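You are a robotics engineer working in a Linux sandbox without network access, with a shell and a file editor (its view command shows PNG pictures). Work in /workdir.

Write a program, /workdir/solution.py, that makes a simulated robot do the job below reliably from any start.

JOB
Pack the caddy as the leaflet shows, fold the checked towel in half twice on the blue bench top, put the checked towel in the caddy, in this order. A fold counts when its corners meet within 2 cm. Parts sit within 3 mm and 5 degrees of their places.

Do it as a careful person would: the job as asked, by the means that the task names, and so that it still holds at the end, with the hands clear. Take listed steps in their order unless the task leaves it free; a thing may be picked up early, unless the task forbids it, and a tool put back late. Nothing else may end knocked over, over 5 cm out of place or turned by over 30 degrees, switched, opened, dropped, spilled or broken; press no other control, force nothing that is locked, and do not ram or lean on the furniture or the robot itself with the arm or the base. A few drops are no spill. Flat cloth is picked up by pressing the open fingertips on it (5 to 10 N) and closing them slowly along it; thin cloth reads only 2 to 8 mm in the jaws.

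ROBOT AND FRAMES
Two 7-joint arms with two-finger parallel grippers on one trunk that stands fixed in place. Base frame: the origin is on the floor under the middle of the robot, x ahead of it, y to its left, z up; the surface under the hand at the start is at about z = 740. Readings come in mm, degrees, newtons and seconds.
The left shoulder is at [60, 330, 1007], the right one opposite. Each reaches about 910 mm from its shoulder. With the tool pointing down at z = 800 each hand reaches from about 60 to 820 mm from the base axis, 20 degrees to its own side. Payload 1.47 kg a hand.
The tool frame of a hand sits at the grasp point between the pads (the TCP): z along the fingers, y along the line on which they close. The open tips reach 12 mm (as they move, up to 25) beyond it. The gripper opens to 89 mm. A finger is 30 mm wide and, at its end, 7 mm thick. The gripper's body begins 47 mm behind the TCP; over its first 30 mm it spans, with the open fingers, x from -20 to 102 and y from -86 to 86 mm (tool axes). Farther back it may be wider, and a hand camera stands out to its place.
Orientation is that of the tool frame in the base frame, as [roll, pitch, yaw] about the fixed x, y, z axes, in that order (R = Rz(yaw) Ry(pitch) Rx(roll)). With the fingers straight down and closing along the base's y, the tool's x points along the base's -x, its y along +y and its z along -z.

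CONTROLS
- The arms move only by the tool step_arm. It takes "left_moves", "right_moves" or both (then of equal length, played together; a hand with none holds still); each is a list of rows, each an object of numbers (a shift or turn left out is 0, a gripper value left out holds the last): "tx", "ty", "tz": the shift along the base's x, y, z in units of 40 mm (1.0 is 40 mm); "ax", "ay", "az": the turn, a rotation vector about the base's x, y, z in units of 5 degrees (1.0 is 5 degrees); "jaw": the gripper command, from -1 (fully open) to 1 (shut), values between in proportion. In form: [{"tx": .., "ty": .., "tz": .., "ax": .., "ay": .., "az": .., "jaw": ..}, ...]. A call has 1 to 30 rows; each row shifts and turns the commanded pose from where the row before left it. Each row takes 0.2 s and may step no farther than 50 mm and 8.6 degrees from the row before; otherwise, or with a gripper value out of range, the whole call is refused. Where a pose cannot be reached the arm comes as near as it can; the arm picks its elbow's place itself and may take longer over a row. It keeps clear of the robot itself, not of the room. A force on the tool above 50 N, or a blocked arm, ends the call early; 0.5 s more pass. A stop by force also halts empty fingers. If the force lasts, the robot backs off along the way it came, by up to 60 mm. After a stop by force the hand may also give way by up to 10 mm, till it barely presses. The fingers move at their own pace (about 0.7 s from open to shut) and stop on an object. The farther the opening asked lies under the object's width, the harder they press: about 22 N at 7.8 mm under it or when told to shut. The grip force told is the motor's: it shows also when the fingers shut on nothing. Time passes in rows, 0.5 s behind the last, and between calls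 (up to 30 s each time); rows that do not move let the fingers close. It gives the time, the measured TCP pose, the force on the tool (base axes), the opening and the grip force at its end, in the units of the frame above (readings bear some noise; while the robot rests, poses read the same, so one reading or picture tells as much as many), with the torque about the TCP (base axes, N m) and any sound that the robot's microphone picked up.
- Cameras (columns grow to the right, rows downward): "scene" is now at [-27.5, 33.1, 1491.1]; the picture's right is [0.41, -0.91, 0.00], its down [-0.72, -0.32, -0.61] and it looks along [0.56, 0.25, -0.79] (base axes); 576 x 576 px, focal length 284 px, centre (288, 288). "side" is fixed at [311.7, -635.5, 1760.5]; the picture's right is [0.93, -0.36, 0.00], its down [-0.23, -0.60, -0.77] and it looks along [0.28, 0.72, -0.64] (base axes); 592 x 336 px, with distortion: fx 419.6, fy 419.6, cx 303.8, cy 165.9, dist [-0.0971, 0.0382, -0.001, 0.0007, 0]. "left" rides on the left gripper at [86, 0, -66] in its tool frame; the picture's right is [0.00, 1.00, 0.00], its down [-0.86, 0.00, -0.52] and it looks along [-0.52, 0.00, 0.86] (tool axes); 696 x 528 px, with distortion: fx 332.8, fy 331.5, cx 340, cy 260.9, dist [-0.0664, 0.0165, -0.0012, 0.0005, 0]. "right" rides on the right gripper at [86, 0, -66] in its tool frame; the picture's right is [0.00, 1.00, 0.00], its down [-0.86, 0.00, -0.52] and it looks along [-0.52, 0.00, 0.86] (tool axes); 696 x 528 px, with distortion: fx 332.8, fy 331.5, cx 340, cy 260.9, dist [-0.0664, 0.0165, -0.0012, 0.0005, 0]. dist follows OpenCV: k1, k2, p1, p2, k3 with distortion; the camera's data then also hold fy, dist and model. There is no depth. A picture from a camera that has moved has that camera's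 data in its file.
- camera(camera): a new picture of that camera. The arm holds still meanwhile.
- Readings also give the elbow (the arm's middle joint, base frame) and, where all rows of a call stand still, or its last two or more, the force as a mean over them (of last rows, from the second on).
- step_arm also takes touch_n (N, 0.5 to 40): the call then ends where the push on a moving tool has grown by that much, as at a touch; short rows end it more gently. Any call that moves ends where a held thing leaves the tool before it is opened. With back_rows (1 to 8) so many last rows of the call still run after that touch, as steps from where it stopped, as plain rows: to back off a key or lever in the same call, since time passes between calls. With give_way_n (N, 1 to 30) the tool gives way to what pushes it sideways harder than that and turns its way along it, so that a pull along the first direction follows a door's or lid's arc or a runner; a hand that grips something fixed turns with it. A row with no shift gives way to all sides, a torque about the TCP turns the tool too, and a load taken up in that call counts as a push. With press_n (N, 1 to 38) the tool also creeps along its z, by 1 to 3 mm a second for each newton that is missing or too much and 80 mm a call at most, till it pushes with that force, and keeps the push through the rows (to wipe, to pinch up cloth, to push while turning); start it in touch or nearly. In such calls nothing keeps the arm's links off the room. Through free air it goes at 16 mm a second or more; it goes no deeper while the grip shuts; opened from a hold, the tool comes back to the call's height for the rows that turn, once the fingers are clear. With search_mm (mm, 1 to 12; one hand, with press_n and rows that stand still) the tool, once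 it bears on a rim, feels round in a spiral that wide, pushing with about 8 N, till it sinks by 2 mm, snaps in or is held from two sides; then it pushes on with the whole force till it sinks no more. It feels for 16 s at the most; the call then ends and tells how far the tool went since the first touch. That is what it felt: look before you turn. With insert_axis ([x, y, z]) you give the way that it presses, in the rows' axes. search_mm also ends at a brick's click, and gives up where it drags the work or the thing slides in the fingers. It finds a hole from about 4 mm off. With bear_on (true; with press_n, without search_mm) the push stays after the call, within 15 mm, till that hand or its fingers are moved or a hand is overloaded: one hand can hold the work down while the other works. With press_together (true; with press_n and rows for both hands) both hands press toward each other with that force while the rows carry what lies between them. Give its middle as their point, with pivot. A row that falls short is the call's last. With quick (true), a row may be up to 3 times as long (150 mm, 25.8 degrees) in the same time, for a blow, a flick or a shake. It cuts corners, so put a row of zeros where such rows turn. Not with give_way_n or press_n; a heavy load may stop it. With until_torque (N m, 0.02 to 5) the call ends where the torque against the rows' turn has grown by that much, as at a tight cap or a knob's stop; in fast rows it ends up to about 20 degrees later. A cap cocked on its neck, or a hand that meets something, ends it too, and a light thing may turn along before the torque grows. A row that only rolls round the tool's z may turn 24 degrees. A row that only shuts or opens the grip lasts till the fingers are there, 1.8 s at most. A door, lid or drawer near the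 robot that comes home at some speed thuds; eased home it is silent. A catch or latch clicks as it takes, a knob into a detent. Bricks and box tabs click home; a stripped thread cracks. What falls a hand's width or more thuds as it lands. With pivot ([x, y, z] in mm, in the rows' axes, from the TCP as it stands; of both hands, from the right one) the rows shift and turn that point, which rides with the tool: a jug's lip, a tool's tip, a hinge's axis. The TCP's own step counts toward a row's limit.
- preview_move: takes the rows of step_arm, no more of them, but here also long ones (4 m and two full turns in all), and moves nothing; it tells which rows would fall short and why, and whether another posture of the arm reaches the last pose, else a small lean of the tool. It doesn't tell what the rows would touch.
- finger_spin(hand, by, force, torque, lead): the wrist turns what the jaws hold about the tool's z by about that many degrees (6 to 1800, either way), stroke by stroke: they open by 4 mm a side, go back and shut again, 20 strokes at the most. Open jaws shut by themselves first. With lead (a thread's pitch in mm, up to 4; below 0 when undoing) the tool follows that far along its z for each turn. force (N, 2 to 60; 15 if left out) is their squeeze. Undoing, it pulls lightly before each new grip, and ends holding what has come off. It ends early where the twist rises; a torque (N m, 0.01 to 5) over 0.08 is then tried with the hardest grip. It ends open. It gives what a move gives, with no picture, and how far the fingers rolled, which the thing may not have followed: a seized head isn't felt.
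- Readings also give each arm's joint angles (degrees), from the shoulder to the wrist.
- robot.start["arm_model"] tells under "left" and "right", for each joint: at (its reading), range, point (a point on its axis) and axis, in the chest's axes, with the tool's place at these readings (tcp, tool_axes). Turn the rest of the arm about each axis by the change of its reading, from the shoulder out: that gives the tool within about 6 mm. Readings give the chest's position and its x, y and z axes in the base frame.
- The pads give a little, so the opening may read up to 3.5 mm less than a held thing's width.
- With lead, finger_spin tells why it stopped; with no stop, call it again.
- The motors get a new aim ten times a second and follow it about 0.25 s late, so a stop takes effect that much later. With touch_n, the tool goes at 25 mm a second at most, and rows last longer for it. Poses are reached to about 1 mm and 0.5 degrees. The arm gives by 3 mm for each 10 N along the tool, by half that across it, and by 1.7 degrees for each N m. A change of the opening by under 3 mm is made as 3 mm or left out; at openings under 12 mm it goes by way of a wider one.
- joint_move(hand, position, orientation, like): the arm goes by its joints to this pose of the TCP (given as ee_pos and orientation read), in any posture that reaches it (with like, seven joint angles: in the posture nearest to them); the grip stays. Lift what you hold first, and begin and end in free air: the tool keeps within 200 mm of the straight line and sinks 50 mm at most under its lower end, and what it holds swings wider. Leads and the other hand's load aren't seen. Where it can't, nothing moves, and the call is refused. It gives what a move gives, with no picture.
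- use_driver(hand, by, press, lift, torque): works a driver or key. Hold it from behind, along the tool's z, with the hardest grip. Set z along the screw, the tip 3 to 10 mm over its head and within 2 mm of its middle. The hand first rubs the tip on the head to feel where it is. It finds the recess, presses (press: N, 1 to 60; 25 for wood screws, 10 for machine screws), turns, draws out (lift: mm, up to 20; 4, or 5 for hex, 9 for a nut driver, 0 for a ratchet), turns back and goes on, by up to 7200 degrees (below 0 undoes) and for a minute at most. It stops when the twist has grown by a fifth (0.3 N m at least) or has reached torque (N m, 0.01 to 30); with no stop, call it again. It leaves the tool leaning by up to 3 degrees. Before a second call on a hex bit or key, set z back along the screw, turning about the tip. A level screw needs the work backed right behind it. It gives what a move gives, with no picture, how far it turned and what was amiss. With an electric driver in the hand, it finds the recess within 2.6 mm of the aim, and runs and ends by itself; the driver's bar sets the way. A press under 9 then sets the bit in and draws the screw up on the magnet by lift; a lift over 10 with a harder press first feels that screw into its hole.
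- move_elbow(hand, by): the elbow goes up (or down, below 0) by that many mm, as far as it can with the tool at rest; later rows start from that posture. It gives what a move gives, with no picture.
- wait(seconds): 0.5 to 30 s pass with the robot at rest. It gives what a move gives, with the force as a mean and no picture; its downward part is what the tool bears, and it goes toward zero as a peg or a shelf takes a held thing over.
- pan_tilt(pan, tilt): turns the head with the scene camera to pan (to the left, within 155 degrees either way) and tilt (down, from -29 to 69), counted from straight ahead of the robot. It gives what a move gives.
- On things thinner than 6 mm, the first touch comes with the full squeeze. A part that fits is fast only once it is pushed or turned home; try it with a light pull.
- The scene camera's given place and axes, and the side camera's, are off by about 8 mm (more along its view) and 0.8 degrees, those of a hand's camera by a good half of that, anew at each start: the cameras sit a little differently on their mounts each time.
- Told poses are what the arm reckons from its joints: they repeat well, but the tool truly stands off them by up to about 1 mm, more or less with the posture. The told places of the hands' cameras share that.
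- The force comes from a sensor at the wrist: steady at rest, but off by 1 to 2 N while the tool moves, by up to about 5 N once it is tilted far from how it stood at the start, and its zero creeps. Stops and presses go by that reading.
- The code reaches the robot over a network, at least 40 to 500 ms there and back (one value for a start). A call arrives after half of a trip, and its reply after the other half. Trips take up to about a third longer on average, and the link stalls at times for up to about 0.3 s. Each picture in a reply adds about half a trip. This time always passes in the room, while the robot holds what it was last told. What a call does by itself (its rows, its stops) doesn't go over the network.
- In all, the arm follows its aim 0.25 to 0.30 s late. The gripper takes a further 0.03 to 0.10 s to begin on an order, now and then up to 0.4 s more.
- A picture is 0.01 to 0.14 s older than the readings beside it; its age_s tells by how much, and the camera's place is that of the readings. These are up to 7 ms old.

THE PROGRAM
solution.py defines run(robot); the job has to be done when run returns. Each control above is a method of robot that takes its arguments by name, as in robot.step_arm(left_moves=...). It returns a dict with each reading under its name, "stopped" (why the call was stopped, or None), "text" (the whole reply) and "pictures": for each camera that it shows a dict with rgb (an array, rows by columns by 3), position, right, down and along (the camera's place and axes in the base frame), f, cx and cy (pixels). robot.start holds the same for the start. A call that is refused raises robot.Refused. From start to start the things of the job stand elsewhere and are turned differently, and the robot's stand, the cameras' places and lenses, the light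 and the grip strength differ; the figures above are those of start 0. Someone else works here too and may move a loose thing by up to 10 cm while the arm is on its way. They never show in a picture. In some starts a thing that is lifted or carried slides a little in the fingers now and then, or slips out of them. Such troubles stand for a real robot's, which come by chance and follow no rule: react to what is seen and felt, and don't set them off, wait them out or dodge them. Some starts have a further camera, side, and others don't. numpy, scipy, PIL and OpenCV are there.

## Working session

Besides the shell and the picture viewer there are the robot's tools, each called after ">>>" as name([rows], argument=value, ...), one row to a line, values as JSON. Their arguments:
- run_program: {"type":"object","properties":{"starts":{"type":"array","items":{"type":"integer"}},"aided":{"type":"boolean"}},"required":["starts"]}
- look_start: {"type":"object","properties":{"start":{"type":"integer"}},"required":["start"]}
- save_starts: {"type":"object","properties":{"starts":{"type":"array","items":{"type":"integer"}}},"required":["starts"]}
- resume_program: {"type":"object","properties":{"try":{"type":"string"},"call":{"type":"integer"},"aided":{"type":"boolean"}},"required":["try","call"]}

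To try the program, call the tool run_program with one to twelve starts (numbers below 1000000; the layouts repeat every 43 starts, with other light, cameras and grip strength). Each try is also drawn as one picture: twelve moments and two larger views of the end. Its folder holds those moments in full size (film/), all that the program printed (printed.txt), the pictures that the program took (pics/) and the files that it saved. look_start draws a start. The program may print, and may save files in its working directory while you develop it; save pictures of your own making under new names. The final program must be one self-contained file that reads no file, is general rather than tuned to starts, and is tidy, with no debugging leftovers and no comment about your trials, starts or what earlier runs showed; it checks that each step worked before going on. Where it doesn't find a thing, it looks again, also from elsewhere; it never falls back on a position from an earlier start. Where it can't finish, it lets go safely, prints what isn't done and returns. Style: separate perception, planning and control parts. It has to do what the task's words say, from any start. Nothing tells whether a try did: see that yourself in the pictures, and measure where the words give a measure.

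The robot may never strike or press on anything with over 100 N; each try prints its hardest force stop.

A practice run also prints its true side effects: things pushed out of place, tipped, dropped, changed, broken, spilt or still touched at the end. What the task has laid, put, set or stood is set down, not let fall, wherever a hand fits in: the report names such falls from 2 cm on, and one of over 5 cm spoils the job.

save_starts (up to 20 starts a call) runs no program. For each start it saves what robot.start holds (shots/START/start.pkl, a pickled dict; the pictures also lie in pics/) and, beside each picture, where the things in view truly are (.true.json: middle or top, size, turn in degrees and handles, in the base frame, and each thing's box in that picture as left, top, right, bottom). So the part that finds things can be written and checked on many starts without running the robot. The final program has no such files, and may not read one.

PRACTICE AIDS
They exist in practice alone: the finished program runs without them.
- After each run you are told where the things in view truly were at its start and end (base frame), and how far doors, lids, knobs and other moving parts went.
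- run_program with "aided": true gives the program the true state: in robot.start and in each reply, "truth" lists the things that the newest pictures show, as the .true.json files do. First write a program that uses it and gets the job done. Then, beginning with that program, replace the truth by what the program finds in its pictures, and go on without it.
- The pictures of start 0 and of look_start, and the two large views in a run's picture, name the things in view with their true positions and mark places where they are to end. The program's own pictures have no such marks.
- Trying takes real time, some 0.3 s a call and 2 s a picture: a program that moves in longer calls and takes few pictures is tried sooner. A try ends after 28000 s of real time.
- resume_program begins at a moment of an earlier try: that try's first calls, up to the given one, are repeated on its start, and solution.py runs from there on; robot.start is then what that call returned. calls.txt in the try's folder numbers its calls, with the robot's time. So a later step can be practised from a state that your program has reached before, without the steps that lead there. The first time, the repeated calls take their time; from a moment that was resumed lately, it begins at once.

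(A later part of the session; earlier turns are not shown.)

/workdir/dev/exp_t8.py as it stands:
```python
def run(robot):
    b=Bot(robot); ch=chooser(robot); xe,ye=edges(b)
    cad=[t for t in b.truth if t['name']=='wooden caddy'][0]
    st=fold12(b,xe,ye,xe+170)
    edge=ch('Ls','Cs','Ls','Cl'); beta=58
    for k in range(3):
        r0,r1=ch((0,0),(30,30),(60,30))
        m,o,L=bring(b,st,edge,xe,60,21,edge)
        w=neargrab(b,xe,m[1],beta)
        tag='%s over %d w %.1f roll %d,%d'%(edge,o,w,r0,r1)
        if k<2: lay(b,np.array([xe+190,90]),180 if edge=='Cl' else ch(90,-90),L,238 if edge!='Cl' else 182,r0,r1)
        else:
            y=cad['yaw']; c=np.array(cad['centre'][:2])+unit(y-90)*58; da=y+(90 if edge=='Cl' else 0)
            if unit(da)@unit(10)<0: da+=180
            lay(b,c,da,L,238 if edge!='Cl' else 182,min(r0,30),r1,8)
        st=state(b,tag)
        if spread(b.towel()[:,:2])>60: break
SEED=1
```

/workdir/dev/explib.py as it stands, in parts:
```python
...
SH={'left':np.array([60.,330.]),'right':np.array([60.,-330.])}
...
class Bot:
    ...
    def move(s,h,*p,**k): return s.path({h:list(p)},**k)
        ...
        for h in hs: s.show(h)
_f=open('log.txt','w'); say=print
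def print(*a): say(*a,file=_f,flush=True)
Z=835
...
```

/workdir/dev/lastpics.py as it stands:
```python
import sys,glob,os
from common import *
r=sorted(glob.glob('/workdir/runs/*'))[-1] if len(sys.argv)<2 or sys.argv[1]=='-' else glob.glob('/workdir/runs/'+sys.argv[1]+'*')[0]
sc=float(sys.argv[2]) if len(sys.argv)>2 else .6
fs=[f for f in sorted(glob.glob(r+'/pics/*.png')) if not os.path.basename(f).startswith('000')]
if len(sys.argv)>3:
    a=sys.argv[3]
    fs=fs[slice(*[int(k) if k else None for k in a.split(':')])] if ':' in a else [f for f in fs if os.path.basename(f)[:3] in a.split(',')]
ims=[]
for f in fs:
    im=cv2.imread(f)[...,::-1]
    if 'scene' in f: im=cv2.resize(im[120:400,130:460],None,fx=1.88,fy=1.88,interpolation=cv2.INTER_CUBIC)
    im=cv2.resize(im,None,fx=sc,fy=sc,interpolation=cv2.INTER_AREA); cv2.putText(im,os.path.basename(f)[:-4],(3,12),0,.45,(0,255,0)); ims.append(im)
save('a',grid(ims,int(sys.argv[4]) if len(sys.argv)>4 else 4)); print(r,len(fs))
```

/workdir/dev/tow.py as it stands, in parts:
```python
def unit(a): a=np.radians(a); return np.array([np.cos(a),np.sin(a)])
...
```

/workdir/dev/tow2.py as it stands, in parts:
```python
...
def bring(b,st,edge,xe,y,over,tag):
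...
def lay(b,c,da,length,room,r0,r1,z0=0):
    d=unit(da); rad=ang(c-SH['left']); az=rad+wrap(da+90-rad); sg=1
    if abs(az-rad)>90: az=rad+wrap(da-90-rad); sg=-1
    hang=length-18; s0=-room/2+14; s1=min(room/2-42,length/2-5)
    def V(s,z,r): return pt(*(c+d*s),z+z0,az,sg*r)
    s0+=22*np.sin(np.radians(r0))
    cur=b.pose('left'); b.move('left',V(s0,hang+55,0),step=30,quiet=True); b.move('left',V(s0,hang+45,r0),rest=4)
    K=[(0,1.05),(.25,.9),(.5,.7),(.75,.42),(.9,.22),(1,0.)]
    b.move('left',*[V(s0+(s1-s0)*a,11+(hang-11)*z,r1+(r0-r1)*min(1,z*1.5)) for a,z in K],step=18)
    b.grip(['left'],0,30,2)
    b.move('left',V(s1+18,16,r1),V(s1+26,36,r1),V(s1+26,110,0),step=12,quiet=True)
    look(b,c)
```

>>> run_program(starts=[32,31,33,22], aided=true)

```text
start 32: the program crashed; ended at 96 s after 31 calls; force stops 0; side effects: none; picture: runs/018_start32/film.png
truly, at the start (base frame, mm): wooden caddy middle [380.0, 702.0, 861.0], turned -22.0 degrees; oil bottle middle [625.0, 80.0, 890.0], turned 173.0 degrees; tape roll middle [709.0, 301.0, 844.0], turned 7.0 degrees; round capacitor middle [646.0, 16.0, 869.0], turned 117.0 degrees; pocket torch middle [640.0, 397.0, 890.0], turned 171.0 degrees; grease tin middle [534.0, 437.0, 858.0], turned 67.0 degrees; solder tube middle [670.0, -43.0, 872.0], turned -71.0 degrees; copper wire reel middle [723.0, 394.0, 860.0], turned 61.0 degrees; fuse tube middle [615.0, -51.0, 862.0], turned 70.0 degrees; checked towel middle [342.0, 250.0, 836.0], its own corners [[211.0, 65.0, 836.0], [489.0, 80.0, 836.0], [465.0, 434.0, 836.0], [196.0, 422.0, 836.0]], 100% lying open; blue bench top top [585.0, 445.0, 835.0], turned -90.0 degrees; caddy top [359.0, 649.0, 843.0], turned -22.0 degrees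; caddy leaflet middle [743.0, 725.0, 968.0], turned -106.0 degrees; open fan base middle [540.0, -440.0, 775.0], turned -90.0 degrees
truly, at the end (base frame, mm): wooden caddy middle [380.0, 702.0, 861.0], turned -22.0 degrees; oil bottle middle [625.0, 80.0, 890.0], turned 173.0 degrees; tape roll middle [709.0, 301.0, 844.0], turned 7.0 degrees; round capacitor middle [646.0, 16.0, 869.0], turned 117.0 degrees; pocket torch middle [640.0, 397.0, 890.0], turned 171.0 degrees; grease tin middle [534.0, 437.0, 858.0], turned 67.0 degrees; solder tube middle [670.0, -43.0, 872.0], turned -71.0 degrees; copper wire reel middle [723.0, 394.0, 860.0], turned 61.0 degrees; fuse tube middle [615.0, -51.0, 862.0], turned 70.0 degrees; checked towel middle [234.0, 63.0, 838.0], its own corners [[297.0, 148.0, 841.0], [301.0, 148.0, 839.0], [299.0, 146.0, 838.0], [298.0, 147.0, 836.0]], 27% lying open; blue bench top top [585.0, 445.0, 835.0], turned -90.0 degrees; caddy top [359.0, 649.0, 843.0], turned -22.0 degrees; open fan base middle [540.0, -440.0, 775.0], turned -90.0 degrees
w [2.9, 2.9] gaps [-4. -2. -7.] [-1.  0. -2.] c0 [ 398. -119.  830.]
fold2 4 u 88 87 86 86 v 70 66 67 68 L 174 139 top 15
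Traceback (most recent call last):
  File "solution.py", line 256, in run
    m,o,L=bring(b,st,edge,xe,60,21,edge)
          ~~~~~^^^^^^^^^^^^^^^^^^^^^^^^^
  File "solution.py", line 224, in bring
    slide(b,m,to,np.clip(turn,-110,110),n0=ang(n)); look(b,to+[30,0]); st=state(b,tag+' slid %d'%turn) if abs(turn)>20 else quiet(b)
                                                                                                                            ~~~~~^^^
  File "solution.py", line 230, in quiet
    r=state(b,''); say=s; return r
  File "solution.py", line 202, in state
    c=b.towel()[:,:2]; B,tz=box(b); m=B.mean(0)
      ~~~~~~~^^
  File "solution.py", line 58, in towel
    if t['name']=='checked towel': print('TOWEL',t.get('own_corners'),t.get('top_z'),t.get('lies_open')); return np.array(t['own_corners'])
                                   ~~~~~^^^^^^^^^^^^^^^^^^^^^^^^^^^^^^^^^^^^^^^^^^^^^^^^^^^^^^^^^^^^^^^^
  File "solution.py", line 65, in print
    def print(*a): say(*a,file=_f,flush=True)
                   ~~~^^^^^^^^^^^^^^^^^^^^^^^
TypeError: print() got an unexpected keyword argument 'file'

start 31: the program crashed; ended at 93 s after 31 calls; force stops 0; side effects: none; picture: runs/018_start31/film.png
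truly, at the start (base frame, mm): wooden caddy middle [477.0, 626.0, 861.0], turned -169.0 degrees; oil bottle middle [629.0, -99.0, 890.0], turned 72.0 degrees; tape roll middle [630.0, 109.0, 844.0], turned -89.0 degrees; round capacitor middle [792.0, 205.0, 869.0], turned -20.0 degrees; pocket torch middle [601.0, 386.0, 890.0], turned 90.0 degrees; grease tin middle [687.0, 359.0, 858.0], turned 103.0 degrees; solder tube middle [700.0, 156.0, 872.0], turned 108.0 degrees; copper wire reel middle [594.0, 283.0, 860.0], turned -52.0 degrees; fuse tube middle [756.0, 296.0, 862.0], turned 9.0 degrees; checked towel middle [403.0, 225.0, 836.0], its own corners [[254.0, 54.0, 836.0], [533.0, 41.0, 836.0], [544.0, 395.0, 836.0], [275.0, 410.0, 836.0]], 100% lying open; blue bench top top [635.0, 395.0, 835.0], turned -90.0 degrees; caddy top [466.0, 683.0, 843.0], turned -169.0 degrees
truly, at the end (base frame, mm): wooden caddy middle [477.0, 626.0, 861.0], turned -169.0 degrees; oil bottle middle [629.0, -99.0, 890.0], turned 72.0 degrees; tape roll middle [630.0, 109.0, 844.0], turned -89.0 degrees; round capacitor middle [792.0, 205.0, 869.0], turned -20.0 degrees; pocket torch middle [601.0, 386.0, 890.0], turned 90.0 degrees; grease tin middle [687.0, 359.0, 858.0], turned 103.0 degrees; solder tube middle [700.0, 156.0, 872.0], turned 108.0 degrees; copper wire reel middle [594.0, 283.0, 860.0], turned -52.0 degrees; fuse tube middle [756.0, 296.0, 862.0], turned 9.0 degrees; checked towel middle [284.0, 61.0, 838.0], its own corners [[350.0, 144.0, 841.0], [351.0, 145.0, 839.0], [349.0, 146.0, 838.0], [349.0, 146.0, 836.0]], 28% lying open; blue bench top top [635.0, 395.0, 835.0], turned -90.0 degrees; caddy top [466.0, 683.0, 843.0], turned -169.0 degrees
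w [2.3, 2.3] gaps [-2.  0. -6.] [-1.  0. -2.] c0 [ 446. -169.  830.]
fold2 2 u 86 85 87 87 v 70 69 68 69 L 174 139 top 13
Traceback (most recent call last):
  File "solution.py", line 256, in run
    m,o,L=bring(b,st,edge,xe,60,21,edge)
          ~~~~~^^^^^^^^^^^^^^^^^^^^^^^^^
  File "solution.py", line 224, in bring
    slide(b,m,to,np.clip(turn,-110,110),n0=ang(n)); look(b,to+[30,0]); st=state(b,tag+' slid %d'%turn) if abs(turn)>20 else quiet(b)
                                                                                                                            ~~~~~^^^
  File "solution.py", line 230, in quiet
    r=state(b,''); say=s; return r
  File "solution.py", line 202, in state
    c=b.towel()[:,:2]; B,tz=box(b); m=B.mean(0)
      ~~~~~~~^^
  File "solution.py", line 58, in towel
    if t['name']=='checked towel': print('TOWEL',t.get('own_corners'),t.get('top_z'),t.get('lies_open')); return np.array(t['own_corners'])
                                   ~~~~~^^^^^^^^^^^^^^^^^^^^^^^^^^^^^^^^^^^^^^^^^^^^^^^^^^^^^^^^^^^^^^^^
  File "solution.py", line 65, in print
    def print(*a): say(*a,file=_f,flush=True)
                   ~~~^^^^^^^^^^^^^^^^^^^^^^^
TypeError: print() got an unexpected keyword argument 'file'

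start 33: the program crashed; ended at 94 s after 37 calls; force stops 0; side effects: none; picture: runs/018_start33/film.png
truly, at the start (base frame, mm): wooden caddy middle [496.0, 670.0, 861.0], turned 76.0 degrees; oil bottle middle [435.0, 460.0, 890.0], turned -73.0 degrees; tape roll middle [653.0, 224.0, 844.0], turned -108.0 degrees; round capacitor middle [722.0, 49.0, 869.0], turned 127.0 degrees; pocket torch middle [586.0, 457.0, 890.0], turned -32.0 degrees; grease tin middle [653.0, 336.0, 858.0], turned 79.0 degrees; solder tube middle [657.0, 73.0, 872.0], turned -40.0 degrees; copper wire reel middle [806.0, 133.0, 860.0], turned -126.0 degrees; fuse tube middle [680.0, -75.0, 862.0], turned 43.0 degrees; checked towel middle [454.0, 149.0, 836.0], its own corners [[334.0, -44.0, 836.0], [611.0, -12.0, 836.0], [566.0, 340.0, 836.0], [298.0, 312.0, 836.0]], 100% lying open; blue bench top top [685.0, 395.0, 835.0], turned -90.0 degrees; caddy top [552.0, 656.0, 843.0], turned 76.0 degrees; run capacitor middle [581.0, -278.0, 749.0], turned -82.0 degrees
truly, at the end (base frame, mm): wooden caddy middle [496.0, 670.0, 861.0], turned 76.0 degrees; oil bottle middle [435.0, 460.0, 890.0], turned -73.0 degrees; tape roll middle [653.0, 224.0, 844.0], turned -108.0 degrees; round capacitor middle [722.0, 49.0, 869.0], turned 127.0 degrees; pocket torch middle [586.0, 457.0, 890.0], turned -32.0 degrees; grease tin middle [653.0, 336.0, 858.0], turned 79.0 degrees; solder tube middle [657.0, 73.0, 872.0], turned -40.0 degrees; copper wire reel middle [806.0, 133.0, 860.0], turned -126.0 degrees; fuse tube middle [680.0, -75.0, 862.0], turned 43.0 degrees; checked towel middle [346.0, 62.0, 838.0], its own corners [[262.0, 126.0, 839.0], [262.0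, 129.0, 838.0], [263.0, 128.0, 836.0], [263.0, 127.0, 834.0]], 28% lying open; caddy top [552.0, 656.0, 843.0], turned 76.0 degrees
w [2.7, 2.7] gaps [-2. -1. -7.] [-1.  0. -2.] c0 [ 498. -168.  830.]
fold2 3 u 87 88 86 86 v 70 68 68 70 L 175 139 top 14
Ls slid 90 2 u 87 87 86 85 v 70 68 68 69 L 174 139 top 14
Traceback (most recent call last):
  File "solution.py", line 256, in run
    m,o,L=bring(b,st,edge,xe,60,21,edge)
          ~~~~~^^^^^^^^^^^^^^^^^^^^^^^^^
  File "solution.py", line 224, in bring
    slide(b,m,to,np.clip(turn,-110,110),n0=ang(n)); look(b,to+[30,0]); st=state(b,tag+' slid %d'%turn) if abs(turn)>20 else quiet(b)
                                                                                                                            ~~~~~^^^
  File "solution.py", line 230, in quiet
    r=state(b,''); say=s; return r
  File "solution.py", line 202, in state
    c=b.towel()[:,:2]; B,tz=box(b); m=B.mean(0)
      ~~~~~~~^^
  File "solution.py", line 58, in towel
    if t['name']=='checked towel': print('TOWEL',t.get('own_corners'),t.get('top_z'),t.get('lies_open')); return np.array(t['own_corners'])
                                   ~~~~~^^^^^^^^^^^^^^^^^^^^^^^^^^^^^^^^^^^^^^^^^^^^^^^^^^^^^^^^^^^^^^^^
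  File "solution.py", line 65, in print
    def print(*a): say(*a,file=_f,flush=True)
                   ~~~^^^^^^^^^^^^^^^^^^^^^^^
TypeError: print() got an unexpected keyword argument 'file'

start 22: the program crashed; ended at 77 s after 31 calls; force stops 0; side effects: none; picture: runs/018_start22/film.png
truly, at the start (base frame, mm): wooden caddy middle [430.0, 691.0, 861.0], turned -21.0 degrees; oil bottle middle [647.0, 150.0, 890.0], turned -116.0 degrees; tape roll middle [633.0, 266.0, 844.0], turned -55.0 degrees; round capacitor middle [700.0, -65.0, 869.0], turned -4.0 degrees; pocket torch middle [752.0, 276.0, 890.0], turned 145.0 degrees; grease tin middle [597.0, 385.0, 858.0], turned -101.0 degrees; solder tube middle [593.0, -32.0, 872.0], turned -64.0 degrees; copper wire reel middle [775.0, 194.0, 860.0], turned 121.0 degrees; fuse tube middle [690.0, 16.0, 862.0], turned -122.0 degrees; checked towel middle [385.0, 173.0, 836.0], its own corners [[239.0, -1.0, 836.0], [518.0, -8.0, 836.0], [523.0, 346.0, 836.0], [254.0, 356.0, 836.0]], 99% lying open; blue bench top top [635.0, 395.0, 835.0], turned -90.0 degrees; caddy top [410.0, 637.0, 843.0], turned -21.0 degrees; open fan base middle [590.0, -490.0, 775.0], turned -90.0 degrees; run capacitor middle [531.0, -278.0, 749.0], turned -82.0 degrees; speed switch middle [610.0, -283.0, 750.0], turned -96.0 degrees; cross screw middle [535.0, -683.0, 760.0], turned 90.0 degrees
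truly, at the end (base frame, mm): wooden caddy middle [430.0, 691.0, 861.0], turned -21.0 degrees; oil bottle middle [647.0, 150.0, 890.0], turned -116.0 degrees; tape roll middle [633.0, 266.0, 844.0], turned -55.0 degrees; round capacitor middle [700.0, -65.0, 869.0], turned -4.0 degrees; pocket torch middle [752.0, 276.0, 890.0], turned 145.0 degrees; grease tin middle [597.0, 385.0, 858.0], turned -101.0 degrees; solder tube middle [593.0, -32.0, 872.0], turned -64.0 degrees; copper wire reel middle [775.0, 194.0, 860.0], turned 121.0 degrees; fuse tube middle [690.0, 16.0, 862.0], turned -122.0 degrees; checked towel middle [284.0, 63.0, 838.0], its own corners [[349.0, 148.0, 841.0], [352.0, 148.0, 839.0], [349.0, 147.0, 838.0], [348.0, 146.0, 836.0]], 28% lying open; blue bench top top [635.0, 395.0, 835.0], turned -90.0 degrees; caddy top [410.0, 637.0, 843.0], turned -21.0 degrees
w [2.9, 2.9] gaps [-3. -1. -7.] [-1.  0. -2.] c0 [ 449. -169.  830.]
fold2 4 u 88 88 86 86 v 71 68 67 68 L 174 140 top 15
Traceback (most recent call last):
  File "solution.py", line 256, in run
    m,o,L=bring(b,st,edge,xe,60,21,edge)
          ~~~~~^^^^^^^^^^^^^^^^^^^^^^^^^
  File "solution.py", line 224, in bring
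    slide(b,m,to,np.clip(turn,-110,110),n0=ang(n)); look(b,to+[30,0]); st=state(b,tag+' slid %d'%turn) if abs(turn)>20 else quiet(b)
                                                                                                                            ~~~~~^^^
  File "solution.py", line 230, in quiet
    r=state(b,''); say=s; return r
  File "solution.py", line 202, in state
    c=b.towel()[:,:2]; B,tz=box(b); m=B.mean(0)
      ~~~~~~~^^
  File "solution.py", line 58, in towel
    if t['name']=='checked towel': print('TOWEL',t.get('own_corners'),t.get('top_z'),t.get('lies_open')); return np.array(t['own_corners'])
                                   ~~~~~^^^^^^^^^^^^^^^^^^^^^^^^^^^^^^^^^^^^^^^^^^^^^^^^^^^^^^^^^^^^^^^^
  File "solution.py", line 65, in print
    def print(*a): say(*a,file=_f,flush=True)
                   ~~~^^^^^^^^^^^^^^^^^^^^^^^
TypeError: print() got an unexpected keyword argument 'file'
```

```bash
cd /workdir/dev; python - <<'E'
s=open('explib.py').read()
s=s.replace("_f=open('log.txt','w'); say=print\ndef print(*a): say(*a,file=_f,flush=True)","_f=open('log.txt','w'); say=print; _p=print\ndef print(*a): _p(*a,file=_f,flush=True)")
open('explib.py','w').write(s)
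E
cat >> exp_t8.py <<'E'
_run=run
def run(robot):
    try: _run(robot)
    except Exception as e:
        import traceback; say('EXC',repr(e)[:200],traceback.extract_tb(e.__traceback__)[-1].lineno)
E
cat explib.py tow.py tow2.py exp_t8.py > ../solution.py
```

```text
(no output)
```

>>> run_program(starts=[32,31,33,22], aided=true)

```text
start 32: the program ran to its end; ended at 184 s after 61 calls; force stops 0; side effects: none; picture: runs/019_start32/film.png
truly, at the start (base frame, mm): wooden caddy middle [380.0, 702.0, 861.0], turned -22.0 degrees; oil bottle middle [625.0, 80.0, 890.0], turned 173.0 degrees; tape roll middle [709.0, 301.0, 844.0], turned 7.0 degrees; round capacitor middle [646.0, 16.0, 869.0], turned 117.0 degrees; pocket torch middle [640.0, 397.0, 890.0], turned 171.0 degrees; grease tin middle [534.0, 437.0, 858.0], turned 67.0 degrees; solder tube middle [670.0, -43.0, 872.0], turned -71.0 degrees; copper wire reel middle [723.0, 394.0, 860.0], turned 61.0 degrees; fuse tube middle [615.0, -51.0, 862.0], turned 70.0 degrees; checked towel middle [342.0, 250.0, 836.0], its own corners [[211.0, 65.0, 836.0], [489.0, 80.0, 836.0], [465.0, 434.0, 836.0], [196.0, 422.0, 836.0]], 100% lying open; blue bench top top [585.0, 445.0, 835.0], turned -90.0 degrees; caddy top [359.0, 649.0, 843.0], turned -22.0 degrees; caddy leaflet middle [743.0, 725.0, 968.0], turned -106.0 degrees; open fan base middle [540.0, -440.0, 775.0], turned -90.0 degrees
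truly, at the end (base frame, mm): wooden caddy middle [380.0, 702.0, 861.0], turned -22.0 degrees; oil bottle middle [625.0, 80.0, 890.0], turned 173.0 degrees; tape roll middle [709.0, 301.0, 844.0], turned 7.0 degrees; round capacitor middle [646.0, 16.0, 869.0], turned 117.0 degrees; pocket torch middle [640.0, 397.0, 890.0], turned 171.0 degrees; grease tin middle [534.0, 437.0, 858.0], turned 67.0 degrees; solder tube middle [670.0, -43.0, 872.0], turned -71.0 degrees; copper wire reel middle [723.0, 394.0, 860.0], turned 61.0 degrees; fuse tube middle [615.0, -51.0, 862.0], turned 70.0 degrees; checked towel middle [358.0, 93.0, 843.0], its own corners [[429.0, 175.0, 836.0], [425.0, 177.0, 836.0], [416.0, 176.0, 836.0], [382.0, 132.0, 836.0]], 25% lying open; blue bench top top [585.0, 445.0, 835.0], turned -90.0 degrees; caddy top [359.0, 649.0, 843.0], turned -22.0 degrees; open fan base middle [540.0, -440.0, 775.0], turned -90.0 degrees
w [2.9, 2.9] gaps [-5. -2. -8.] [-1. -1. -2.] c0 [ 397. -120.  829.]
fold2 4 u 87 87 86 87 v 71 67 67 68 L 174 140 top 15
Cl over 19 w 3.2 roll 30,30 50 u 67 79 36 59 v 61 68 41 58 L 157 135 top 29
Cl over 21 w 3.2 roll 0,0 64 u 88 86 41 86 v 62 66 21 53 L 163 133 top 36

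start 31: the program ran to its end; ended at 234 s after 79 calls; force stops 0; side effects: none; picture: runs/019_start31/film.png
truly, at the start (base frame, mm): wooden caddy middle [477.0, 626.0, 861.0], turned -169.0 degrees; oil bottle middle [629.0, -99.0, 890.0], turned 72.0 degrees; tape roll middle [630.0, 109.0, 844.0], turned -89.0 degrees; round capacitor middle [792.0, 205.0, 869.0], turned -20.0 degrees; pocket torch middle [601.0, 386.0, 890.0], turned 90.0 degrees; grease tin middle [687.0, 359.0, 858.0], turned 103.0 degrees; solder tube middle [700.0, 156.0, 872.0], turned 108.0 degrees; copper wire reel middle [594.0, 283.0, 860.0], turned -52.0 degrees; fuse tube middle [756.0, 296.0, 862.0], turned 9.0 degrees; checked towel middle [403.0, 225.0, 836.0], its own corners [[254.0, 54.0, 836.0], [533.0, 41.0, 836.0], [544.0, 395.0, 836.0], [275.0, 410.0, 836.0]], 100% lying open; blue bench top top [635.0, 395.0, 835.0], turned -90.0 degrees; caddy top [466.0, 683.0, 843.0], turned -169.0 degrees
truly, at the end (base frame, mm): wooden caddy middle [479.0, 615.0, 861.0], turned -169.0 degrees; oil bottle middle [629.0, -99.0, 890.0], turned 72.0 degrees; tape roll middle [630.0, 109.0, 844.0], turned -89.0 degrees; round capacitor middle [792.0, 205.0, 869.0], turned -20.0 degrees; pocket torch middle [601.0, 386.0, 890.0], turned 90.0 degrees; grease tin middle [687.0, 359.0, 858.0], turned 103.0 degrees; solder tube middle [700.0, 156.0, 872.0], turned 108.0 degrees; copper wire reel middle [594.0, 283.0, 860.0], turned -52.0 degrees; fuse tube middle [756.0, 296.0, 862.0], turned 9.0 degrees; checked towel middle [469.0, 669.0, 852.0], its own corners [[384.0, 724.0, 844.0], [389.0, 725.0, 844.0], [405.0, 710.0, 844.0], [429.0, 710.0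, 847.0]], 24% lying open; blue bench top top [635.0, 395.0, 835.0], turned -90.0 degrees; caddy top [468.0, 672.0, 843.0], turned -169.0 degrees; caddy leaflet middle [840.0, 587.0, 968.0], turned -89.0 degrees
w [2.9, 2.9] gaps [-3. -1. -6.] [-1.  0. -2.] c0 [ 448. -169.  830.]
fold2 4 u 87 87 86 86 v 71 70 67 68 L 174 140 top 14
Cl over 18 w 3.2 roll 30,30 38 u 57 73 48 54 v 60 67 40 57 L 155 135 top 30
Cl over 21 w 3.2 roll 30,30 50 u 78 83 42 64 v 66 69 39 57 L 163 136 top 25
Cl over 19 w 3.2 roll 30,30 47 u 66 71 30 54 v 66 66 43 48 L 157 134 top 45

start 33: the program ran to its end; ended at 241 s after 97 calls; force stops 0; side effects: none; picture: runs/019_start33/film.png
truly, at the start (base frame, mm): wooden caddy middle [496.0, 670.0, 861.0], turned 76.0 degrees; oil bottle middle [435.0, 460.0, 890.0], turned -73.0 degrees; tape roll middle [653.0, 224.0, 844.0], turned -108.0 degrees; round capacitor middle [722.0, 49.0, 869.0], turned 127.0 degrees; pocket torch middle [586.0, 457.0, 890.0], turned -32.0 degrees; grease tin middle [653.0, 336.0, 858.0], turned 79.0 degrees; solder tube middle [657.0, 73.0, 872.0], turned -40.0 degrees; copper wire reel middle [806.0, 133.0, 860.0], turned -126.0 degrees; fuse tube middle [680.0, -75.0, 862.0], turned 43.0 degrees; checked towel middle [454.0, 149.0, 836.0], its own corners [[334.0, -44.0, 836.0], [611.0, -12.0, 836.0], [566.0, 340.0, 836.0], [298.0, 312.0, 836.0]], 100% lying open; blue bench top top [685.0, 395.0, 835.0], turned -90.0 degrees; caddy top [552.0, 656.0, 843.0], turned 76.0 degrees; run capacitor middle [581.0, -278.0, 749.0], turned -82.0 degrees
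truly, at the end (base frame, mm): wooden caddy middle [496.0, 670.0, 861.0], turned 76.0 degrees; oil bottle middle [435.0, 460.0, 890.0], turned -73.0 degrees; tape roll middle [653.0, 224.0, 844.0], turned -108.0 degrees; round capacitor middle [722.0, 49.0, 869.0], turned 127.0 degrees; pocket torch middle [586.0, 457.0, 890.0], turned -32.0 degrees; grease tin middle [653.0, 336.0, 858.0], turned 79.0 degrees; solder tube middle [657.0, 73.0, 872.0], turned -40.0 degrees; copper wire reel middle [806.0, 133.0, 860.0], turned -126.0 degrees; fuse tube middle [680.0, -75.0, 862.0], turned 43.0 degrees; checked towel middle [548.0, 637.0, 852.0], its own corners [[620.0, 627.0, 861.0], [625.0, 696.0, 872.0], [631.0, 705.0, 846.0], [622.0, 699.0, 844.0]], 25% lying open; blue bench top top [685.0, 395.0, 835.0], turned -90.0 degrees; caddy top [552.0, 656.0, 843.0], turned 76.0 degrees; caddy leaflet middle [897.0, 592.0, 968.0], turned -104.0 degrees
w [2.7, 2.7] gaps [-3. -1. -7.] [-1.  0. -2.] c0 [ 499. -168.  830.]
fold2 4 u 88 88 85 86 v 70 68 68 68 L 175 139 top 15
Ls slid 90 3 u 88 88 86 86 v 70 67 68 69 L 174 139 top 15
Ls over 19 w 4.3 roll 60,30 4 u 86 86 88 88 v 71 69 66 67 L 174 140 top 14
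Ls slid -89 4 u 86 85 88 88 v 71 70 67 68 L 173 141 top 14
Ls over 19 w 4.3 roll 0,0 6 u 90 91 87 88 v 71 68 65 67 L 175 139 top 14
Ls slid 88 6 u 89 90 87 88 v 69 67 63 66 L 177 137 top 14
Ls over 19 w 4.3 roll 30,30 79 u 73 6 75 84 v 57 72 53 60 L 170 128 top 46

start 22: the program ran to its end; ended at 197 s after 79 calls; force stops 0; side effects: none; picture: runs/019_start22/film.png
truly, at the start (base frame, mm): wooden caddy middle [430.0, 691.0, 861.0], turned -21.0 degrees; oil bottle middle [647.0, 150.0, 890.0], turned -116.0 degrees; tape roll middle [633.0, 266.0, 844.0], turned -55.0 degrees; round capacitor middle [700.0, -65.0, 869.0], turned -4.0 degrees; pocket torch middle [752.0, 276.0, 890.0], turned 145.0 degrees; grease tin middle [597.0, 385.0, 858.0], turned -101.0 degrees; solder tube middle [593.0, -32.0, 872.0], turned -64.0 degrees; copper wire reel middle [775.0, 194.0, 860.0], turned 121.0 degrees; fuse tube middle [690.0, 16.0, 862.0], turned -122.0 degrees; checked towel middle [385.0, 173.0, 836.0], its own corners [[239.0, -1.0, 836.0], [518.0, -8.0, 836.0], [523.0, 346.0, 836.0], [254.0, 356.0, 836.0]], 99% lying open; blue bench top top [635.0, 395.0, 835.0], turned -90.0 degrees; caddy top [410.0, 637.0, 843.0], turned -21.0 degrees; open fan base middle [590.0, -490.0, 775.0], turned -90.0 degrees; run capacitor middle [531.0, -278.0, 749.0], turned -82.0 degrees; speed switch middle [610.0, -283.0, 750.0], turned -96.0 degrees; cross screw middle [535.0, -683.0, 760.0], turned 90.0 degrees
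truly, at the end (base frame, mm): wooden caddy middle [435.0, 702.0, 861.0], turned -21.0 degrees; oil bottle middle [647.0, 150.0, 890.0], turned -116.0 degrees; tape roll middle [633.0, 266.0, 844.0], turned -55.0 degrees; round capacitor middle [700.0, -65.0, 869.0], turned -4.0 degrees; pocket torch middle [752.0, 276.0, 890.0], turned 145.0 degrees; grease tin middle [597.0, 385.0, 858.0], turned -101.0 degrees; solder tube middle [593.0, -32.0, 872.0], turned -64.0 degrees; copper wire reel middle [775.0, 194.0, 860.0], turned 121.0 degrees; fuse tube middle [690.0, 16.0, 862.0], turned -122.0 degrees; checked towel middle [416.0, 650.0, 853.0], its own corners [[353.0, 611.0, 844.0], [336.0, 619.0, 844.0], [328.0, 615.0, 845.0], [337.0, 628.0, 870.0]], 23% lying open; blue bench top top [635.0, 395.0, 835.0], turned -90.0 degrees; caddy top [415.0, 648.0, 843.0], turned -21.0 degrees
w [2.9, 2.9] gaps [-2. -1. -7.] [-1.  0. -2.] c0 [ 448. -169.  830.]
fold2 2 u 87 86 87 86 v 70 68 68 70 L 174 139 top 14
Cl over 19 w 3.2 roll 0,0 38 u 85 82 64 83 v 69 71 38 66 L 167 136 top 23
Cl over 22 w 3.2 roll 60,30 52 u 59 79 33 48 v 51 67 42 60 L 161 136 top 24
Cl over 20 w 3.2 roll 30,30 25 u 63 44 66 69 v 60 61 52 67 L 154 137 top 44
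```

```bash
cd /workdir/dev; python lastpics.py 019_start33 0.42 -9: 3; tail -12 ../runs/019_start33/log.txt | cut -c1-260
```

```text
/workdir/runs/019_start33 9
STOP stopped in row 12 (left hand): the force on the tool changed by as much as was asked; the commanded pose now lies on the row's line, as far along as the tool got
TOWEL [[260.0, -8.0, 833.0], [260.0, -10.0, 836.0], [262.0, -7.0, 838.0], [263.0, -4.0, 841.0]] 849.0 0.28
 7 u 90 90 86 88 v 68 66 62 66 L 178 137 top 14
left t 220.1 [213.5, 58.4, 856.1, -89.6, 0.3, 57.9] err [-0.7, -0.1, 0.1, 0.4, 0.3, -0.1] q [63, -12, 32, 162, -65, 59, 56] F [0.4, 0.1, -0.1] M [-0.01, 0.02, -0.02] w 54.8 0.1
left t 221.7 [255.9, 58.8, 848.2, -90.0, -0.3, 57.7] err [0.7, 0.3, 0.2, 0.0, -0.3, -0.3] q [57, -10, 28, 162, -76, 55, 57] F [0.1, 0.0, 0.2] M [0.0, 0.04, 0.0] w 54.8 0.0
left t 224.4 [255.7, 58.7, 849.3, -90.0, -0.4, 58.3]  q [57, -10, 28, 162, -76, 56, 57] F [-0.3, 0.9, 3.5] M [0.0, -0.08, 0.05] w 5.1 20.1
left t 228.1 [400.1, 77.9, 1073.0, -90.2, 0.2, -0.3] err [0.1, -0.6, -1.5, -0.2, 0.2, -0.3] q [64, -12, -25, 111, -5, 80, -49] F [0.1, -0.3, -0.2] M [0.04, -0.03, -0.01] w 4.3 19.5
left t 234.3 [532.0, 577.3, 1069.5, -14.0, -0.2, -30.1] err [-0.5, 0.7, 0.3, 0.0, -0.2, -0.1] q [-16, 43, -46, 48, 45, 125, -57] F [0.1, 0.0, -0.4] M [0.02, 0.01, -0.01] w 4.3 20.0
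left t 236.7 [549.1, 646.9, 987.6, -14.0, 0.1, -29.8] err [-24.8, -95.7, 112.4, 0.0, 0.1, 0.2] q [-34, 61, -36, 23, 49, 125, -55] F [-0.2, -0.1, -0.3] M [0.05, -0.01, -0.02] w 4.3 19.4
left t 238.1 [549.6, 646.4, 987.6, -14.0, 0.1, -29.8]  q [-35, 62, -36, 21, 49, 126, -54] F [0.1, 0.1, 0.3] M [0.01, 0.02, -0.02] w 29.7 0.1
TOWEL [[620.0, 627.0, 861.0], [625.0, 696.0, 872.0], [631.0, 705.0, 846.0], [622.0, 699.0, 844.0]] 881.0 0.25
TOWEL [[620.0, 627.0, 861.0], [625.0, 696.0, 872.0], [631.0, 705.0, 846.0], [622.0, 699.0, 844.0]] 881.0 0.25
```

View /workdir/view/a.png

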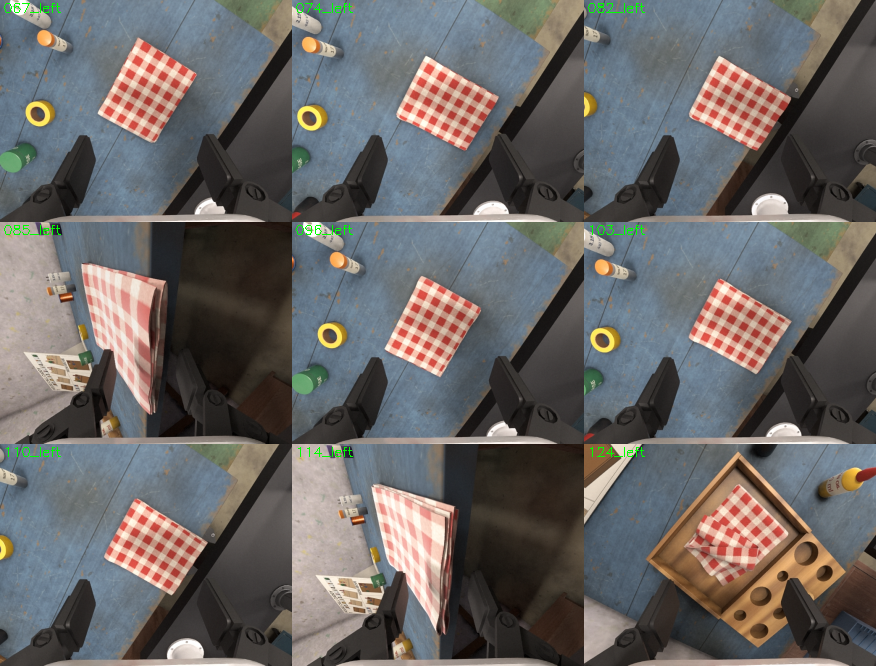

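```bash
cd /workdir/dev; python - <<'E'
s=open('tow2.py').read()
s=s.replace("s1=min(room/2-42,length/2-5)","s1=58").replace("b.move('left',V(s1+18,16,r1),V(s1+26,36,r1),V(s1+26,110,0),step=12,quiet=True)","b.move('left',V(s1+26,15,r1),V(s1+30,36,r1),V(s1+30,110,0),step=12,quiet=True)")
open('tow2.py','w').write(s)
s=open('exp_t8.py').read()
s=s.replace("ch('Ls','Cs','Ls','Cl')","'Ls'").replace("ch((0,0),(30,30),(60,30))","ch((0,0),(30,10),(20,0))").replace("if unit(da)@unit(10)<0","if unit(da)@(c-SH['left'])>0").replace("ch(90,-90)","180").replace("[xe+190,90]","[xe+150,70]").replace("bring(b,st,edge,xe,60,21,edge)","bring(b,st,edge,xe,60,ch(18,22,26),edge)").replace("beta=58","beta=ch(52,60)").replace("'%s over %d","str(beta)+'%s over %d").replace("min(r0,30),r1,8","max(r0,20),r1,8")
open('exp_t8.py','w').write(s)
E
cat explib.py tow.py tow2.py exp_t8.py > ../solution.py
```

```text
(no output)
```

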